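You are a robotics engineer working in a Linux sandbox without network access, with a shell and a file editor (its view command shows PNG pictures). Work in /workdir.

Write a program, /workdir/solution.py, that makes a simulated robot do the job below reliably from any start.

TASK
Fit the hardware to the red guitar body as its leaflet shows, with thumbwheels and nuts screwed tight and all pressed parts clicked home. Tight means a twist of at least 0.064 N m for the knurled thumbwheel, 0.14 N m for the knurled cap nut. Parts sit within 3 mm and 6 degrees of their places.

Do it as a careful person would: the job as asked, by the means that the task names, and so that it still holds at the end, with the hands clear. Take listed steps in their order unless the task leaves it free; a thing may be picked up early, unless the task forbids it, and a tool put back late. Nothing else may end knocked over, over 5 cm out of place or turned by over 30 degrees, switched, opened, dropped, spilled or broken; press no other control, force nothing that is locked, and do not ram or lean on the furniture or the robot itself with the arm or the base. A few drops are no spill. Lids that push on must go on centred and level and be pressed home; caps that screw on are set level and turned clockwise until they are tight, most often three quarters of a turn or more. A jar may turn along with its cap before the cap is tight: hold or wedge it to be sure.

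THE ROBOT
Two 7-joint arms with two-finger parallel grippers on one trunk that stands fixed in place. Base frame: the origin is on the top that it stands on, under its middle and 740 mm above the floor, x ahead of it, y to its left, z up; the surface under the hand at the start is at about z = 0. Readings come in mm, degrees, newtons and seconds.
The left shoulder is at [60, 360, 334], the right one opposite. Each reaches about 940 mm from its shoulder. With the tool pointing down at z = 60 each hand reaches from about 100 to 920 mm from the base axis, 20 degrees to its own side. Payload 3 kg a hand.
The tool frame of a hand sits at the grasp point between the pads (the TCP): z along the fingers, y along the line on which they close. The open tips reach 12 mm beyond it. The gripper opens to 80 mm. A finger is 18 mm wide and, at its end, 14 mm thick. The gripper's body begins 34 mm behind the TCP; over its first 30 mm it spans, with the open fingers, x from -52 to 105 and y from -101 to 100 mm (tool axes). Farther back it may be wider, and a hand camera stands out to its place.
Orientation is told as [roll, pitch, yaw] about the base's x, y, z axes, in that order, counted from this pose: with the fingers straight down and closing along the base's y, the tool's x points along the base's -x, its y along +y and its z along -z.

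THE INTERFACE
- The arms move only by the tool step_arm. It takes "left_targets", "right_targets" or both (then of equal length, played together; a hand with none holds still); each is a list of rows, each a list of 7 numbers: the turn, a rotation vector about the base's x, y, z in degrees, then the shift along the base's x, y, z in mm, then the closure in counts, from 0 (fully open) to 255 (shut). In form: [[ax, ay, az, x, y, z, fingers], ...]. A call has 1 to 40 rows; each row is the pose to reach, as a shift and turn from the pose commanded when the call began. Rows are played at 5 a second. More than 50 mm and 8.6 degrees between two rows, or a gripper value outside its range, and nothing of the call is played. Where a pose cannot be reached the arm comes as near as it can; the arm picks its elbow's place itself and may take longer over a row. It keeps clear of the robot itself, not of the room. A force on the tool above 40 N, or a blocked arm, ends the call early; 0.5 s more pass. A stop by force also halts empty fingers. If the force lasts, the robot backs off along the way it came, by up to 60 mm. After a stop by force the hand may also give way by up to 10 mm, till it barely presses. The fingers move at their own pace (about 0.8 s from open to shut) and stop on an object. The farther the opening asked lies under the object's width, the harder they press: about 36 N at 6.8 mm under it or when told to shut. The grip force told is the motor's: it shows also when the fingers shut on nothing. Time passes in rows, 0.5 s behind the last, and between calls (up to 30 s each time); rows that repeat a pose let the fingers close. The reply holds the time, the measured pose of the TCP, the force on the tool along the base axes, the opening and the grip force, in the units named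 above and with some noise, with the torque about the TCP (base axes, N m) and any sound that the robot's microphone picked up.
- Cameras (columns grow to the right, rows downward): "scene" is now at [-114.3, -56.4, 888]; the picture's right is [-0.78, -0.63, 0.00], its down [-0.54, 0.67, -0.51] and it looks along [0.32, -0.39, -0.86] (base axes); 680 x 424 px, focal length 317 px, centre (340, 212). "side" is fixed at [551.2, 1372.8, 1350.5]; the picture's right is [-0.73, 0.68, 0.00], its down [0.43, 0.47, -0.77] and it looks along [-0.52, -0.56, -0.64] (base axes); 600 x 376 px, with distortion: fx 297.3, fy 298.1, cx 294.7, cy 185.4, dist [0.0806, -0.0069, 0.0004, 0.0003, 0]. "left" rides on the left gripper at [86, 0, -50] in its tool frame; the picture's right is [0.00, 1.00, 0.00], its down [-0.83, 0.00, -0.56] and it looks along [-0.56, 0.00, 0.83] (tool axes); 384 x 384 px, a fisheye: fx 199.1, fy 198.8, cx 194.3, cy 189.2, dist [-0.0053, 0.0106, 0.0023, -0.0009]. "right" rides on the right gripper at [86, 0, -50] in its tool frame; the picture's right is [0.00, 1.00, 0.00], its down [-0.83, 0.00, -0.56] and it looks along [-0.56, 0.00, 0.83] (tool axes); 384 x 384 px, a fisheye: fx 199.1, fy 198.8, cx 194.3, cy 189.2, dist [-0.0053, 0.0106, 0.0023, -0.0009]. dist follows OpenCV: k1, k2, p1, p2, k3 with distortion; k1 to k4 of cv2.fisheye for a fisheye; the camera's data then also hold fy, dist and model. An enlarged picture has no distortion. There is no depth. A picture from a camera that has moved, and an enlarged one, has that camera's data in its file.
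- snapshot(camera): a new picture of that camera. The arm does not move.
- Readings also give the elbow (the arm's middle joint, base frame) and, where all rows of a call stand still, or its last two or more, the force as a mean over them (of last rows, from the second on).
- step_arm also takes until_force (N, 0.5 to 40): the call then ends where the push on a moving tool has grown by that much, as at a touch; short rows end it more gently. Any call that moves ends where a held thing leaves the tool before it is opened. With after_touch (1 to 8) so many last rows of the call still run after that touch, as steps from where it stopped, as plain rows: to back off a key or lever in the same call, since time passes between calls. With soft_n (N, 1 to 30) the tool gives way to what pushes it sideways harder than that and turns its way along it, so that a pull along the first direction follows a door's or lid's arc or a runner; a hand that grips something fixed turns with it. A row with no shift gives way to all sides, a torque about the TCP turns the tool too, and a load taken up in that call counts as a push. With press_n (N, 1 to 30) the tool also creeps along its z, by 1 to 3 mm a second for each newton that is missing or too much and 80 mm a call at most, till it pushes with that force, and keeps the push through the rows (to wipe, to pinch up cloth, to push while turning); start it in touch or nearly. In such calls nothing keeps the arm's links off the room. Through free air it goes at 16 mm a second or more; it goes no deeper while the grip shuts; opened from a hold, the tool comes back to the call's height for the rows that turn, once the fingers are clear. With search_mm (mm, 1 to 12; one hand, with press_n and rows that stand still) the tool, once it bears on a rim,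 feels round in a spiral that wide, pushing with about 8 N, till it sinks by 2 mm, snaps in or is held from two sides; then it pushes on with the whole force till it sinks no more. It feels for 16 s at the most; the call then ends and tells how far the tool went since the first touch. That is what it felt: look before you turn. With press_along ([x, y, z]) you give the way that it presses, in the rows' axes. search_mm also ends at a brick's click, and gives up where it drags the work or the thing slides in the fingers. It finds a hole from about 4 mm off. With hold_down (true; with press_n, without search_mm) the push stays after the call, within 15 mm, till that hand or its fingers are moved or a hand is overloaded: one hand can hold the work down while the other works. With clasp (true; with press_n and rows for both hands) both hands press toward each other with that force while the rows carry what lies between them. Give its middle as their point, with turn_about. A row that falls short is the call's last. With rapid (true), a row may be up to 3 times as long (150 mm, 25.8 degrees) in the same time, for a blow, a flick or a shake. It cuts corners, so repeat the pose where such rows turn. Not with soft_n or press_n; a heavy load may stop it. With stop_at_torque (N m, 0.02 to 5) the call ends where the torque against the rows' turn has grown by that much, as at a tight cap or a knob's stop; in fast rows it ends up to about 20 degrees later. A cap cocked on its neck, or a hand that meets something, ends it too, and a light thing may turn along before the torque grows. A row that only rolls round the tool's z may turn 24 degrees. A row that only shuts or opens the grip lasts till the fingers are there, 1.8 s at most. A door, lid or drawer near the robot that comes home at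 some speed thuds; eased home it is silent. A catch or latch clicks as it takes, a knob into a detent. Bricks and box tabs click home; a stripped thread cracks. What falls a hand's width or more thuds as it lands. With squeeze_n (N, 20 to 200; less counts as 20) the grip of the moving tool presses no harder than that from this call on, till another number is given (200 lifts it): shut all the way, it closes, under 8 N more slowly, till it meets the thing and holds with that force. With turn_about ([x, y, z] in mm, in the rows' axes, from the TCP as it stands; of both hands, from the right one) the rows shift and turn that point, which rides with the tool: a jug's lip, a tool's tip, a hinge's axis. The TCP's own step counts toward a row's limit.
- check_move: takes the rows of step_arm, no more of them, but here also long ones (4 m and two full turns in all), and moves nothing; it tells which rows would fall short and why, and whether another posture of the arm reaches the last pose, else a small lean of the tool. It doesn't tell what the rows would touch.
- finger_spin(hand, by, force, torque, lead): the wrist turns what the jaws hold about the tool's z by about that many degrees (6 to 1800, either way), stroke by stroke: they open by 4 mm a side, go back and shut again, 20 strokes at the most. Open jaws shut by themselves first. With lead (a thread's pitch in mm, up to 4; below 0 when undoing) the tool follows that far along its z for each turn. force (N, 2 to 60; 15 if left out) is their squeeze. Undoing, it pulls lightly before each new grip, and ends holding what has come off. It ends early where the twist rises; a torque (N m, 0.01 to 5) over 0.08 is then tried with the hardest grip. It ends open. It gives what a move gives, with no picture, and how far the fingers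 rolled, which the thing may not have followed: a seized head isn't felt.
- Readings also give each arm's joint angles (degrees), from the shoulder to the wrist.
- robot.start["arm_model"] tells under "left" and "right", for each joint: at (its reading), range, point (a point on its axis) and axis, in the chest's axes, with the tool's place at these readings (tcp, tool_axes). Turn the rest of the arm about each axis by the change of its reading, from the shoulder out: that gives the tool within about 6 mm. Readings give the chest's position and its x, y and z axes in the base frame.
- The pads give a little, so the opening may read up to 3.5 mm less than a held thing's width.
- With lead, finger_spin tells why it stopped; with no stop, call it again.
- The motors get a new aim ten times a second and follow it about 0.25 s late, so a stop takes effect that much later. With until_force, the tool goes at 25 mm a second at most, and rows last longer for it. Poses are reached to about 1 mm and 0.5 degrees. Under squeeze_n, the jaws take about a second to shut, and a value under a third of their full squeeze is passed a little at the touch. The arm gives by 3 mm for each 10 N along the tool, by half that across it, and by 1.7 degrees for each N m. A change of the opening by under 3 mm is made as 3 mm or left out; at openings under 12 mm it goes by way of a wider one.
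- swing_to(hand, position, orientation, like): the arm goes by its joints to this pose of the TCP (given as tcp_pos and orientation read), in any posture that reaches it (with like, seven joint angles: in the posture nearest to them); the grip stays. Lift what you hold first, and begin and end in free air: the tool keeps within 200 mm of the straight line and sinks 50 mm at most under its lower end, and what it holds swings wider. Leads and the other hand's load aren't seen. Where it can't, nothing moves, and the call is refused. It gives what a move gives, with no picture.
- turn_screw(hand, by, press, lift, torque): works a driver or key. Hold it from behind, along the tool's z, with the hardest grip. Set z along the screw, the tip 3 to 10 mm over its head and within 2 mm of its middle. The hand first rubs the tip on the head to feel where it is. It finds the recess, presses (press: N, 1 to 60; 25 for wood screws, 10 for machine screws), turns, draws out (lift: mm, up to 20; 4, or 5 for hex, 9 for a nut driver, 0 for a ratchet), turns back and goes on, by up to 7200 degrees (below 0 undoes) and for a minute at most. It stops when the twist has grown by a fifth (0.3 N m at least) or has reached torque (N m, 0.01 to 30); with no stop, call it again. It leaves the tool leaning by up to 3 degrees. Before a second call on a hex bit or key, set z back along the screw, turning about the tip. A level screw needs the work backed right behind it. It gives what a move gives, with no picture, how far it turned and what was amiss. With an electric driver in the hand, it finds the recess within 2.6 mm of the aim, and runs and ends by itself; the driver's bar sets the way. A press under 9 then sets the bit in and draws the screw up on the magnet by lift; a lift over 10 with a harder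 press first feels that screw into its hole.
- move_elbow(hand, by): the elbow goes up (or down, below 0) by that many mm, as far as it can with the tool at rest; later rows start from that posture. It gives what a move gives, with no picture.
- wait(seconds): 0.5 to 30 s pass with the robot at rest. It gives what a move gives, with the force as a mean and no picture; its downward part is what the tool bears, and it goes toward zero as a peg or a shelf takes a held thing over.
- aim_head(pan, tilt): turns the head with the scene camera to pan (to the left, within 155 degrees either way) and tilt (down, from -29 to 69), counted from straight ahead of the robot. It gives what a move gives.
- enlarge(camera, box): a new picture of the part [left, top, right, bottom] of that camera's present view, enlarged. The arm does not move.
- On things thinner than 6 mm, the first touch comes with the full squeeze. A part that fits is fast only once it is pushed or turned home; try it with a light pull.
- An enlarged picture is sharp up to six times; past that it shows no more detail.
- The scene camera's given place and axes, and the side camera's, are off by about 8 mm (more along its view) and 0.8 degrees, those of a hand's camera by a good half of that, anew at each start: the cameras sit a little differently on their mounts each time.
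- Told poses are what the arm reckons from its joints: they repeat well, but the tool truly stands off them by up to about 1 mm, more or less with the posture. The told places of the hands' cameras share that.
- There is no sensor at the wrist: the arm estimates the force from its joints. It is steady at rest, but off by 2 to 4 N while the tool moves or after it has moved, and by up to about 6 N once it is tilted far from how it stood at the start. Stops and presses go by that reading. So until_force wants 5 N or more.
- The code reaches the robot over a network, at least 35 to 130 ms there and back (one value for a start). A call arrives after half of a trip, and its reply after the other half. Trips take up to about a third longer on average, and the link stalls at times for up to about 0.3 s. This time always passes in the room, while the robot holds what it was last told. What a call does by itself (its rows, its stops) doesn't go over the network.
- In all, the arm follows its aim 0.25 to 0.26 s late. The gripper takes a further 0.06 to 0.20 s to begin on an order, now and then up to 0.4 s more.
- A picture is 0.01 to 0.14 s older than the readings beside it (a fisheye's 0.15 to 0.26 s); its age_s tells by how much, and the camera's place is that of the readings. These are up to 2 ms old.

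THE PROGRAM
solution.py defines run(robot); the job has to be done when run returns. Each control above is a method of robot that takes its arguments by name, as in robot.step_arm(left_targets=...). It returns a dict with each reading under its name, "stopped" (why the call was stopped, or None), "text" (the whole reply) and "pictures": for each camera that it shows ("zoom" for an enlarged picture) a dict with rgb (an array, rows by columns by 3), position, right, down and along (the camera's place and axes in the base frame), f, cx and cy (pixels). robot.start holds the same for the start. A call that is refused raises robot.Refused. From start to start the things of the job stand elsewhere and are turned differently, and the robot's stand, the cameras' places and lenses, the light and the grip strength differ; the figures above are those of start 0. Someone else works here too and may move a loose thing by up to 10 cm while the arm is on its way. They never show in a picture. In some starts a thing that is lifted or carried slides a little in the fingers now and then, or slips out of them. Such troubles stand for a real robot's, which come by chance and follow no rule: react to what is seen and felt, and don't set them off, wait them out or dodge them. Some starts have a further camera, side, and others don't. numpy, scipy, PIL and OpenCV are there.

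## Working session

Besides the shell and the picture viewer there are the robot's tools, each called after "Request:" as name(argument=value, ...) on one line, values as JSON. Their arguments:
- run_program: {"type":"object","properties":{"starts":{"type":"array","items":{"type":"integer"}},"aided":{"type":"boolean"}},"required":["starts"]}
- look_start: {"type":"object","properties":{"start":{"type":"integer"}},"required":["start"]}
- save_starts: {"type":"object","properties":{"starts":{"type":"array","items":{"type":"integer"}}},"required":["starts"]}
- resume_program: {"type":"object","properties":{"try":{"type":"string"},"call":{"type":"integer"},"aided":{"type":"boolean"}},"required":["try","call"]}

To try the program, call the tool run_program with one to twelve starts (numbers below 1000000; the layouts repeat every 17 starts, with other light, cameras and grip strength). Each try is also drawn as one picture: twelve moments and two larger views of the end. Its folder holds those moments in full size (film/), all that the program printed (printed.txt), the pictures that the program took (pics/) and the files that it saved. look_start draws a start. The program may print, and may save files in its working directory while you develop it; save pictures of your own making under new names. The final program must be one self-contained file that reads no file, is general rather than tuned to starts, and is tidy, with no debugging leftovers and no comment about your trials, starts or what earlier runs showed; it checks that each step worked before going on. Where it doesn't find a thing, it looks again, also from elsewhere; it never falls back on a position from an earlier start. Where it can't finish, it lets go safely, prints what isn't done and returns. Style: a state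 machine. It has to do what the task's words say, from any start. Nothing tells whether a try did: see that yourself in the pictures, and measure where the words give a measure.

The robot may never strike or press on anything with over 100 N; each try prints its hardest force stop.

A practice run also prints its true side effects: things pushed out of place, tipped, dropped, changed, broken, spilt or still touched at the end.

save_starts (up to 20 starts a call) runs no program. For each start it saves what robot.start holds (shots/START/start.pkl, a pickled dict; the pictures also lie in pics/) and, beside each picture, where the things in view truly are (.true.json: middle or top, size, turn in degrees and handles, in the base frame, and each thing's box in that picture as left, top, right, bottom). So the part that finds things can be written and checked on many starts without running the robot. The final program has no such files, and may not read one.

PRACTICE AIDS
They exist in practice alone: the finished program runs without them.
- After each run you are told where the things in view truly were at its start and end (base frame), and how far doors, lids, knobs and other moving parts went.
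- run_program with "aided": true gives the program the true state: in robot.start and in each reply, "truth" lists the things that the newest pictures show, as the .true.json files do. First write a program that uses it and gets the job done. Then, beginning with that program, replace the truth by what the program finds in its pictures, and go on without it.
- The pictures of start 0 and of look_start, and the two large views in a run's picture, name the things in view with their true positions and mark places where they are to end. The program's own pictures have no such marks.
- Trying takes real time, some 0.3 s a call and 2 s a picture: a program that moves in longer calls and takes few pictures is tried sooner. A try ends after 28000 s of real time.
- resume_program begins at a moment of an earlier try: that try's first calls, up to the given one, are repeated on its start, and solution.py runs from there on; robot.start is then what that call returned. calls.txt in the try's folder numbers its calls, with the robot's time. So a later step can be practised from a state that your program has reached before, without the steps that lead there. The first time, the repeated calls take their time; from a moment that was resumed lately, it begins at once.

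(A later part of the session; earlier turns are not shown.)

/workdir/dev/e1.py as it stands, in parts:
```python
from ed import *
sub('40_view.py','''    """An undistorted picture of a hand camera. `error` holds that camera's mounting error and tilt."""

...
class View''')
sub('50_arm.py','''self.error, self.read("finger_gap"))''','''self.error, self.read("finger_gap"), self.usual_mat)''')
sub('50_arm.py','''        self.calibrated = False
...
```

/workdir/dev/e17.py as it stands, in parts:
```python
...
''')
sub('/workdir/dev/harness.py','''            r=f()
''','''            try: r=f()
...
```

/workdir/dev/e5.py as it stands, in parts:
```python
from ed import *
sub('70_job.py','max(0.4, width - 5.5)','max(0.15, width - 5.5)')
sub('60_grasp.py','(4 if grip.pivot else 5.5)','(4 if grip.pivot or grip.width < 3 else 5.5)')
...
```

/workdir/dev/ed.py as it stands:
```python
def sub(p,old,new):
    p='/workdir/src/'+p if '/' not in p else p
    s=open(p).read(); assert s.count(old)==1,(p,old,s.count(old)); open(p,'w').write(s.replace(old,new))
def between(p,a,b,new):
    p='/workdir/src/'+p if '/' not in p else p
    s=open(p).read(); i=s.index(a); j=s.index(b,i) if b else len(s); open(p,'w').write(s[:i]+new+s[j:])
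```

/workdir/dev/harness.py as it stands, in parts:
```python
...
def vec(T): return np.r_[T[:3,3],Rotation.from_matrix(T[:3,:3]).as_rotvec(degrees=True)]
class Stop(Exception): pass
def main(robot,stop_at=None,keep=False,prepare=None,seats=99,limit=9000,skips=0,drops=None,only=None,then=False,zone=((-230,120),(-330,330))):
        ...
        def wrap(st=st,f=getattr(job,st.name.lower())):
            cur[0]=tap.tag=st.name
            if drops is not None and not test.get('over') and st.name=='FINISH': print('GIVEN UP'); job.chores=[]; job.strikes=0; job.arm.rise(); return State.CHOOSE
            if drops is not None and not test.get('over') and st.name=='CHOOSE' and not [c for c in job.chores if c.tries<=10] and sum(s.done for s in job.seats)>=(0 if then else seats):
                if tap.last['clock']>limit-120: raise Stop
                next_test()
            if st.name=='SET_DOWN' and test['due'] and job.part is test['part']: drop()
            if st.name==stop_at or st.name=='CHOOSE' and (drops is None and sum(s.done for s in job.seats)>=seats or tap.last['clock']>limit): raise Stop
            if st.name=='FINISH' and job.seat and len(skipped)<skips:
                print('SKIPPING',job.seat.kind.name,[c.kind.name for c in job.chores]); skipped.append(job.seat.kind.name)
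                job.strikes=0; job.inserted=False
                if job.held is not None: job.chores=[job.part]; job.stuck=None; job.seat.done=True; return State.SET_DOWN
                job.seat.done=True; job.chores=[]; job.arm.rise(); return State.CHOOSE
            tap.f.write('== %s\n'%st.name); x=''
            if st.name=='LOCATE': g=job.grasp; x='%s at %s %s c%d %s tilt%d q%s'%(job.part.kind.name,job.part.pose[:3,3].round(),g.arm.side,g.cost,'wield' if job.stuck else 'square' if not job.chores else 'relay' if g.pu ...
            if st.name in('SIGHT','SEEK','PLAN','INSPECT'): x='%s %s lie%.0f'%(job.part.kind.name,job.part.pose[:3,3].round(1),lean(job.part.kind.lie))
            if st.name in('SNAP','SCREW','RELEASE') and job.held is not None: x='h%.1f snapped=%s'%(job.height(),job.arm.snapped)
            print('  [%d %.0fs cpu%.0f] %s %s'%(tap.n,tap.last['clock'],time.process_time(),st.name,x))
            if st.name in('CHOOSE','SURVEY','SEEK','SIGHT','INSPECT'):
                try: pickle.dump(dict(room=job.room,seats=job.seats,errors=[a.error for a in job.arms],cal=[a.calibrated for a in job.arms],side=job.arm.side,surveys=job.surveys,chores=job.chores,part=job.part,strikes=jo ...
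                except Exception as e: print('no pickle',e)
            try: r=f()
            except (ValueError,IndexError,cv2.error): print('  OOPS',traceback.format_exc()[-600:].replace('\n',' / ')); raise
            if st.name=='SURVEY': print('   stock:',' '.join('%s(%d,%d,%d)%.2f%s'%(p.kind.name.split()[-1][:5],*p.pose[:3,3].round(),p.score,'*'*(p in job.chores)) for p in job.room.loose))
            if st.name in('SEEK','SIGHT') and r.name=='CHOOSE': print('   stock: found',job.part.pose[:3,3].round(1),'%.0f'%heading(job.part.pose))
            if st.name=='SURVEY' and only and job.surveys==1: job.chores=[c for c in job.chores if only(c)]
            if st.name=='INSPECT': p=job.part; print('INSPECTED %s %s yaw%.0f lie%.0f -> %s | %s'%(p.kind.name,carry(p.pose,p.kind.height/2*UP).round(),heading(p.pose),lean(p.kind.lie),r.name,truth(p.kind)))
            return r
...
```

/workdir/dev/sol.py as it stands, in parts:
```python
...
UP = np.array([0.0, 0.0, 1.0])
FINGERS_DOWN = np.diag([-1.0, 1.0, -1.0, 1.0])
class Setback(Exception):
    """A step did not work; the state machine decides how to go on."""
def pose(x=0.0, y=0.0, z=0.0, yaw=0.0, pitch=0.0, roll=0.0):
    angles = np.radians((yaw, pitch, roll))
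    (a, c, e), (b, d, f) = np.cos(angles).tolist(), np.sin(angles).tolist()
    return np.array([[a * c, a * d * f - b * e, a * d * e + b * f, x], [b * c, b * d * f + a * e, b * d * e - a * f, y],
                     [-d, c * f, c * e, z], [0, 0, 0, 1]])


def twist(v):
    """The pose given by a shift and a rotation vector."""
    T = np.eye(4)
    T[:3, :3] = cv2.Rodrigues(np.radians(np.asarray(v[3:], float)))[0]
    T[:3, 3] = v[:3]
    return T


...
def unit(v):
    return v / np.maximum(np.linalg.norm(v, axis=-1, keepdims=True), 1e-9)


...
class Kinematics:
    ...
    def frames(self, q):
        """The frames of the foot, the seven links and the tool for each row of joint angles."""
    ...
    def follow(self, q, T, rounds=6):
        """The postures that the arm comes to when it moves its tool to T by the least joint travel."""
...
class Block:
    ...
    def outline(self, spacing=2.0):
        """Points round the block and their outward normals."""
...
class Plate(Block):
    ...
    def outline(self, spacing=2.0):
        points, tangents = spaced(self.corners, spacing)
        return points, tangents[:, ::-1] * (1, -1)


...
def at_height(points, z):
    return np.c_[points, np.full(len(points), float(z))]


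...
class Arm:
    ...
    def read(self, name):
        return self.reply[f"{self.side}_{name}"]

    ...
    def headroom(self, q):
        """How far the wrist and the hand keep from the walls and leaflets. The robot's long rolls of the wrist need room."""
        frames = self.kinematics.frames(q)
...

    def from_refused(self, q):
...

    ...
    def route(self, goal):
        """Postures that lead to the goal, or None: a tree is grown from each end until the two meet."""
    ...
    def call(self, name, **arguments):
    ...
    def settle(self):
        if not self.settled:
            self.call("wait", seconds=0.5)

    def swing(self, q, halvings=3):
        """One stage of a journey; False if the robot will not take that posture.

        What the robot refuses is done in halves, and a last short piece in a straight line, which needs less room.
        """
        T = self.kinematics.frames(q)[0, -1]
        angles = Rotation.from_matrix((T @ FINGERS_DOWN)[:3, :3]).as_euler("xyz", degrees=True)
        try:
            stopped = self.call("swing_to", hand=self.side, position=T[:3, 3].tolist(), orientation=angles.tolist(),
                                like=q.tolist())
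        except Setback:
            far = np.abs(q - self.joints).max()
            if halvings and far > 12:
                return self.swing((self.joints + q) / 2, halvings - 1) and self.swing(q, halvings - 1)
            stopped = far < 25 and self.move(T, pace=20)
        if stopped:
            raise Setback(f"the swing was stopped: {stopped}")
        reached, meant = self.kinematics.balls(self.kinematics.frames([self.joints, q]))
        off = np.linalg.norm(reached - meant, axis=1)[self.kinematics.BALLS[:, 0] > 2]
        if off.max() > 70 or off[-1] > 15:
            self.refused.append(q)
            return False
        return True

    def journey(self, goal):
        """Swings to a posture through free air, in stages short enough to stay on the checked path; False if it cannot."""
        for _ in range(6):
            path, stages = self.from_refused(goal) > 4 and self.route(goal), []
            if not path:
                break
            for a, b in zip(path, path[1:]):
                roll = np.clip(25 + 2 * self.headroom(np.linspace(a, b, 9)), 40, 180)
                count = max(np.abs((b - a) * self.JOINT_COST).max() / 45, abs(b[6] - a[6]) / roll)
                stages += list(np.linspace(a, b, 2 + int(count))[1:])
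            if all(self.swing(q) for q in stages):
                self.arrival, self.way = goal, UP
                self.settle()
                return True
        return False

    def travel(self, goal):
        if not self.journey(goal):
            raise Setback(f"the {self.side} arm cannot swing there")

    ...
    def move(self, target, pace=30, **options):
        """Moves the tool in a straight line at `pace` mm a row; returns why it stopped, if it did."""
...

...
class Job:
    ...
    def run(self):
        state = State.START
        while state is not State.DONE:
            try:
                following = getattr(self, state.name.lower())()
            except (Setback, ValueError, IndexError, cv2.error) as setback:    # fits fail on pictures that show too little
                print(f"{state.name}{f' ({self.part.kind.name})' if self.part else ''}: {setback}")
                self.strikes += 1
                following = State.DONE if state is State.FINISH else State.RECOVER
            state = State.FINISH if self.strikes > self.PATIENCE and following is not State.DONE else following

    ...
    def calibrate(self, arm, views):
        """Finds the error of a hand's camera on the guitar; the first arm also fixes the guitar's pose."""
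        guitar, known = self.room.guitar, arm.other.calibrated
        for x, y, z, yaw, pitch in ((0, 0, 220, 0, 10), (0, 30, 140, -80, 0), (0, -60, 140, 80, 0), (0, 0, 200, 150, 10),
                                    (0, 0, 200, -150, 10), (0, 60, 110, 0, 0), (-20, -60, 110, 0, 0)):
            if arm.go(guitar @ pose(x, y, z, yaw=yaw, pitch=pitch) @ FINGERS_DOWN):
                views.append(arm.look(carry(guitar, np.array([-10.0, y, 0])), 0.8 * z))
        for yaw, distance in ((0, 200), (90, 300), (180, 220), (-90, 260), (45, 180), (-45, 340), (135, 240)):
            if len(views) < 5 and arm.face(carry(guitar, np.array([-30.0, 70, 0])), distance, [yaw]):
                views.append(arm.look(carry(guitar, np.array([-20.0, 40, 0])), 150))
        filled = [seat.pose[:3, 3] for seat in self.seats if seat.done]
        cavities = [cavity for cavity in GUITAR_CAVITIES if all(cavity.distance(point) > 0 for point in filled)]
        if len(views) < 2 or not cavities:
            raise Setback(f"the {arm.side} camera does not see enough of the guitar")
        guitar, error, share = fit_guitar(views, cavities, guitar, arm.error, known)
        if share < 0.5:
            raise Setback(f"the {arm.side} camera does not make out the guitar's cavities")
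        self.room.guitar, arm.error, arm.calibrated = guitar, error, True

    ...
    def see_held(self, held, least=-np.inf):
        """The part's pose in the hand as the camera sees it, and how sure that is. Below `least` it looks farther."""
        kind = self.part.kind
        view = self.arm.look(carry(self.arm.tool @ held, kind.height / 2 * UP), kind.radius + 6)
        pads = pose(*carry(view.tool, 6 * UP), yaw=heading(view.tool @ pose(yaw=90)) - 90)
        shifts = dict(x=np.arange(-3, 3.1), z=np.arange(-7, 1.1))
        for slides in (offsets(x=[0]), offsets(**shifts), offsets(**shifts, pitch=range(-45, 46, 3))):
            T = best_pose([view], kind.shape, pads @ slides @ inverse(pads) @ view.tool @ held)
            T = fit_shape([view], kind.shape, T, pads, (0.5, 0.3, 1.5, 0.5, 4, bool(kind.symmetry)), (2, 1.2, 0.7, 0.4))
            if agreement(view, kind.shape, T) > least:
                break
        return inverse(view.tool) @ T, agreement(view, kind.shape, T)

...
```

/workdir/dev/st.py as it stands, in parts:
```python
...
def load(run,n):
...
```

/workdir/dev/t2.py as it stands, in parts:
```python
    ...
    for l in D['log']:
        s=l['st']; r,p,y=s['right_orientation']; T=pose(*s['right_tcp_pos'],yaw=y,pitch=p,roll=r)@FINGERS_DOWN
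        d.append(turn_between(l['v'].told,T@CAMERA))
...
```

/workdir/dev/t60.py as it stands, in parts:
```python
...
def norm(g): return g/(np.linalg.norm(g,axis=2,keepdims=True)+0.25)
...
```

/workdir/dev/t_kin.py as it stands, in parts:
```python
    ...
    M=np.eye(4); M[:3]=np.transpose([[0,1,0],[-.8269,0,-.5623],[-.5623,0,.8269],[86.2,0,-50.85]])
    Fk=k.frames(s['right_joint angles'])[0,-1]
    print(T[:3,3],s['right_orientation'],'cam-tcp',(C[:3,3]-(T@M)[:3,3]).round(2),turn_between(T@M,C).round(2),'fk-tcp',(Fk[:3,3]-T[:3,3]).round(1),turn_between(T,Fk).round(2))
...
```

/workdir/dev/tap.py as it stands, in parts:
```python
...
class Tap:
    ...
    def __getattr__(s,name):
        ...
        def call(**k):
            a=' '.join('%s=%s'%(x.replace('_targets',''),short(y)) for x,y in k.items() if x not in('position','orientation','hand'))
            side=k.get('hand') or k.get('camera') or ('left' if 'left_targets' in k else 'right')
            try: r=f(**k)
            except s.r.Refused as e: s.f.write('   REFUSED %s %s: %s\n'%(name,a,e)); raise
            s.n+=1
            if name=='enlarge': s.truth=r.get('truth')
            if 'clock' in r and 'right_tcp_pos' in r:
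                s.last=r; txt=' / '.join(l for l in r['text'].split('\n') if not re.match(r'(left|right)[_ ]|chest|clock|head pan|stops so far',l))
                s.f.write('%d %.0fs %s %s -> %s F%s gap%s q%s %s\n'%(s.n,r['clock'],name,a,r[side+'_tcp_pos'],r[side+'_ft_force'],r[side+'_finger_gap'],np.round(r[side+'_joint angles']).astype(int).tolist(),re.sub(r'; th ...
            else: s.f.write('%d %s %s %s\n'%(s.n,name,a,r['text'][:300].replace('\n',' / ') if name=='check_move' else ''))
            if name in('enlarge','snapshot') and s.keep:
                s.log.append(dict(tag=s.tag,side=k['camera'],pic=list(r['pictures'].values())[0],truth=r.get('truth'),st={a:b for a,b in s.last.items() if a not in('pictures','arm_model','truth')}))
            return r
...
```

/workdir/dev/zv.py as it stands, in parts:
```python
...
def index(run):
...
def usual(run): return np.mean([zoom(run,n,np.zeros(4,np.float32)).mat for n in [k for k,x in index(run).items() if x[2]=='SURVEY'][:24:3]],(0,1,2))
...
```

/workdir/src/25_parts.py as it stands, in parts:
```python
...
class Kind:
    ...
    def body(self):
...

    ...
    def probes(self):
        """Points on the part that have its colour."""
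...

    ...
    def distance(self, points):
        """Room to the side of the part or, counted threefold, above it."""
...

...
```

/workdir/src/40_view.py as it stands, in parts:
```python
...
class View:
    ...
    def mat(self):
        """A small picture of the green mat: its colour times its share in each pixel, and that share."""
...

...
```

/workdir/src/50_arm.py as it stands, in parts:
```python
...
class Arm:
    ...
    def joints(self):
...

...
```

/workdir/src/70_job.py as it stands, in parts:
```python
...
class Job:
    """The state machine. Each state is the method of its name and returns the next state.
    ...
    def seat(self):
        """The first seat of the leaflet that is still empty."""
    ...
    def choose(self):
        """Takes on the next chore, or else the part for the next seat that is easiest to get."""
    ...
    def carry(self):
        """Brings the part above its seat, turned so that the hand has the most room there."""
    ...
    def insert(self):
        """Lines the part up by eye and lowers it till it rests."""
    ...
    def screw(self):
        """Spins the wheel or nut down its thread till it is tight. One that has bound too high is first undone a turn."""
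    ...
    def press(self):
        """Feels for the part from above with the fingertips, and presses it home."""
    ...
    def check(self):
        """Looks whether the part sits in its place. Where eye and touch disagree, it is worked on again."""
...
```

```bash
cd /workdir/dev; python3 - <<'E'
from ed import *
sub('50_arm.py','''        try:
            stopped = self.call("swing_to",''','''        start = self.joints
        try:
            stopped = self.call("swing_to",''')
sub('50_arm.py','''        if stopped:
            raise Setback(f"the swing was stopped: {stopped}")
''','''        if stopped and "blocked" in stopped:
            back = start - self.joints
            self.move(self.kinematics.frames(self.joints + back * 10 / max(10, *np.abs(back)))[0, -1], pace=10)
            self.refused.append(q)
        if stopped:
            raise Setback(f"the swing was stopped: {stopped}")
''')
between('50_arm.py','    def journey(self, goal):','    def travel(self, goal):','''    def stages(self, a, b):
        """The ends of swings from a to b that stay on the checked path. They are shorter where the wrist has little room."""
        room = self.headroom(np.linspace(a, b, 9))
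        far, roll = np.abs((b - a) * self.JOINT_COST).max(), abs(b[6] - a[6])
        if far <= np.clip(room, 12, 45) and roll <= np.clip(25 + 2 * room, 40, 180):
            return [b]
        split = np.linspace(a, b, max(3, 2 + int(max(far / 45, roll / 180))))
        return [q for first, last in zip(split, split[1:]) for q in self.stages(first, last)]

    def journey(self, goal):
        """Swings to a posture through free air; False if it cannot."""
        for _ in range(6):
            path = self.from_refused(goal) > 4 and self.route(goal)
            if not path:
                break
            if all(self.swing(q) for a, b in zip(path, path[1:]) for q in self.stages(a, b)):
                self.arrival, self.way = goal, UP
                self.settle()
                return True
        return False

''')
sub('70_job.py','if len(views) < 5 and arm.face','if len(views) < 7 and arm.face')
sub('70_job.py','pitch=range(-45, 46, 3)','pitch=range(-75, 76, 3)')
sub('70_job.py','''except (Setback, ValueError, IndexError, cv2.error) as setback:    # fits fail on pictures that show too little''','''except Exception as setback:    # a Setback, or a fit that fails on a picture that shows too little''')
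s=open('harness.py').read()
s=s.replace("class Stop(Exception)","class Stop(BaseException)").replace("            except (ValueError,IndexError,cv2.error): print('  OOPS'","            except Setback: raise\n            except Exception: print('  OOPS'")
open('harness.py','w').write(s)
E
cd ..; python3 dev/build.py; python3 dev/ubd.py; for l in $(python3 dev/lint.py | grep long | cut -d' ' -f2); do sed -n ${l}p dev/sol.py; done; sed -n '/def stages/,/def travel/p' src/50_arm.py; cat dev/ed.py
```

```text
        spots = carry(lie, np.r_[kind.probes, at_height(kind.probes[:, :2], body.foot), at_height(rim, (body.foot + body.top) / 2)])
        near = cv2.GaussianBlur(self.mat, (0, 0), 3 * self.f / self.eye[2]) + 0.01 * self.mat.mean((0, 1)) + 0.003 * self.usual_mat
        free = [(self.room.distance(points) - radii - np.where(outer, 3 + 3 * travelling, 10) * links)[:, links | travelling].min(1),
            swivels = grip.length > (0 if kind.upright.dome else grip.width) and (kind is kind.upright or not kind.upright.symmetry)
    return twist((0, 0, 0, *np.degrees(np.arcsin(np.linalg.norm(skew))) * unit(skew))) @ pose(y=-middle @ across / across[1]) @ held
    def stages(self, a, b):
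        """The ends of swings from a to b that stay on the checked path. They are shorter where the wrist has little room."""
        room = self.headroom(np.linspace(a, b, 9))
        far, roll = np.abs((b - a) * self.JOINT_COST).max(), abs(b[6] - a[6])
        if far <= np.clip(room, 12, 45) and roll <= np.clip(25 + 2 * room, 40, 180):
            return [b]
        split = np.linspace(a, b, max(3, 2 + int(max(far / 45, roll / 180))))
        return [q for first, last in zip(split, split[1:]) for q in self.stages(first, last)]

    def journey(self, goal):
        """Swings to a posture through free air; False if it cannot."""
        for _ in range(6):
            path = self.from_refused(goal) > 4 and self.route(goal)
            if not path:
                break
            if all(self.swing(q) for a, b in zip(path, path[1:]) for q in self.stages(a, b)):
                self.arrival, self.way = goal, UP
                self.settle()
                return True
        return False

    def travel(self, goal):
def sub(p,old,new):
    p='/workdir/src/'+p if '/' not in p else p
    s=open(p).read(); assert s.count(old)==1,(p,old,s.count(old)); open(p,'w').write(s.replace(old,new))
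def between(p,a,b,new):
    p='/workdir/src/'+p if '/' not in p else p
    s=open(p).read(); i=s.index(a); j=s.index(b,i) if b else len(s); open(p,'w').write(s[:i]+new+s[j:])
```

```bash
cd /workdir; grep -n -B4 -A3 "spots = carry(lie" src/25_parts.py; grep -n -B3 -A4 "swivels = grip" src/60_grasp.py; grep -n "^def unit" -A4 src/00_head.py
```

```text
164-            grips.append(Grip(kind.body.top - kind.body.foot, 8, box.top - 7.5, box.top, frame=pose(crown.x, crown.y)))
165-        super().__init__(kind.name, kind.colour, TippedShape(box, shape, lie), kind.symmetry if over else 360, grips, crown=crown)
166-        self.upright, self.lie = kind, lie
167-        rim, body = kind.body.outline()[0], kind.body
168:        spots = carry(lie, np.r_[kind.probes, at_height(kind.probes[:, :2], body.foot), at_height(rim, (body.foot + body.top) / 2)])
169-        self.probes = spots[~self.shape.hides(spots, 1e4 * UP)]
170-
171-
310-        def make(index, turn, x, rise, skew, pitch, aside):
311-            grip = grips[int(index)]
312-            tips = grip.foot + 1 + np.clip(rise, 0, 1) * (grip.top - grip.foot - 3)
313:            swivels = grip.length > (0 if kind.upright.dome else grip.width) and (kind is kind.upright or not kind.upright.symmetry)
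314-            grasp = make_grasp(grip, turn, x * (grip.length + 14), tips, swivels * np.clip(skew, -40, 40),
315-                               np.clip(pitch, -56, 56), aside - np.clip(aside, -10, 10))
316-            if kind.upright in (SWITCH, JACK, PANEL):
317-                grasp.cost += 60 * fouling(kind.upright.shape, replace(grasp, tool=inverse(kind.lie) @ grasp.tool)) ** 2
73:def unit(v):
74-    return v / np.maximum(np.linalg.norm(v, axis=-1, keepdims=True), 1e-9)
75-
76-
77-def dot(a, b):
```

```bash
cd /workdir/dev; python3 - <<'E'
from ed import *
sub('25_parts.py','''        rim, body = kind.body.outline()[0], kind.body
        spots = carry(lie, np.r_[kind.probes, at_height(kind.probes[:, :2], body.foot), at_height(rim, (body.foot + body.top) / 2)])
''','''        waist = at_height(kind.body.outline()[0], (kind.body.foot + kind.body.top) / 2)
        spots = carry(lie, np.r_[kind.probes, at_height(kind.probes[:, :2], kind.body.foot), waist])
''')
sub('40_view.py','''        near = cv2.GaussianBlur(self.mat, (0, 0), 3 * self.f / self.eye[2]) + 0.01 * self.mat.mean((0, 1)) + 0.003 * self.usual_mat
''','''        near = cv2.GaussianBlur(self.mat, (0, 0), 3 * self.f / self.eye[2])
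        near += 0.01 * self.mat.mean((0, 1)) + 0.003 * self.usual_mat
''')
sub('50_arm.py','''        free = [(self.room.distance(points) - radii - np.where(outer, 3 + 3 * travelling, 10) * links)[:, links | travelling].min(1),
''','''        margins = np.where(outer, 3 + 3 * travelling, 10) * links
        free = [(self.room.distance(points) - radii - margins)[:, links | travelling].min(1),
''')
sub('60_grasp.py','''            swivels = grip.length > (0 if kind.upright.dome else grip.width) and (kind is kind.upright or not kind.upright.symmetry)
''','''            swivels = (grip.length > (0 if kind.upright.dome else grip.width)
                       and (kind is kind.upright or not kind.upright.symmetry))
''')
sub('70_job.py','''    return twist((0, 0, 0, *np.degrees(np.arcsin(np.linalg.norm(skew))) * unit(skew))) @ pose(y=-middle @ across / across[1]) @ held
''','''    turn = np.degrees(np.arcsin(np.linalg.norm(skew))) * unit(skew)
    return twist((0, 0, 0, *turn)) @ pose(y=-middle @ across / across[1]) @ held
''')
E
cd ..; python3 dev/build.py; python3 dev/ubd.py; python3 dev/lint.py | grep -v "unused local"
cat > dev/t65.py <<'E'
# smoke test with a stand-in robot that goes where it is told and shows stored pictures
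import sys; sys.path.insert(0,'/workdir/dev')
from zv import *
run='041_start530'
job=load(run,504); a=job.right; pic=None
def P(n):
    f=index(run)[n][0]; p=json.load(open(f[:-4]+'.json')); p['rgb']=cv2.imread(f)[...,::-1].copy(); return p
class F:
    class Refused(Exception): pass
    n=0
    def rep(s,q,stopped=None):
        T=a.kinematics.frames(q)[0,-1]; r=dict(a.reply); r.update({'right_tcp_pos':T[:3,3],'right_orientation':Rotation.from_matrix((T@FINGERS_DOWN)[:3,:3]).as_euler('xyz',degrees=True),'right_joint angles':q,'stopped':stopped,'text':'','right_finger_gap':max(20,80*(1-a.closure/255))}); s.n+=1; return r
    def swing_to(s,like,**k): return s.rep(np.array(like),'blocked' if s.n==1 else None)
    def wait(s,**k): return s.rep(a.joints)
    def finger_spin(s,**k): return s.rep(a.joints,'twist' if s.n>60 else None)
    def step_arm(s,right_targets,**k):
        r=right_targets[-1]; T=a.tool; T[:3,:3]=Rotation.from_rotvec(r[:3],degrees=True).as_matrix()@T[:3,:3]; T[:3,3]+=r[3:6]
        return s.rep(a.kinematics.follow(a.joints[None],T)[0][0])
    def enlarge(s,**k): return dict(pictures=dict(zoom=P(max(index(run)))))
a.robot=F(); a.reply=a.robot.rep(a.joints); a.usual_mat=usual(run)
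job.choose(); part=job.part
try: a.travel(job.grasp.posture)
except Setback as e: print('setback',e,a.refused); a.refused=[]
a.travel(job.grasp.posture); print(a.robot.n)
job.guitar=job.room.guitar; job.place=job.seat.pose; job.inserted=True
print(job.screw(),a.robot.n,job.fast); print(job.check()); print(job.screw()); print(job.press())
E
python3 dev/t65.py; cp -r src src_v8
cat > solution.py <<'E'
import sys; sys.path.insert(0,'/workdir/dev')
from harness import *
Job.PATIENCE=30
def run(robot): main(robot,limit=4400,skips=2)
E
```

```text
attr? WALL_AHEAD
setback the swing was stopped: blocked [array([-15.31, -19.26,  -3.38, 122.09,   0.92,  57.2 ,  10.5 ])]
5
State.CHECK 63 True
The thumbwheel is not home yet (+2.1 mm, 0.12).
State.SCREW
State.CHECK
State.CHECK
```

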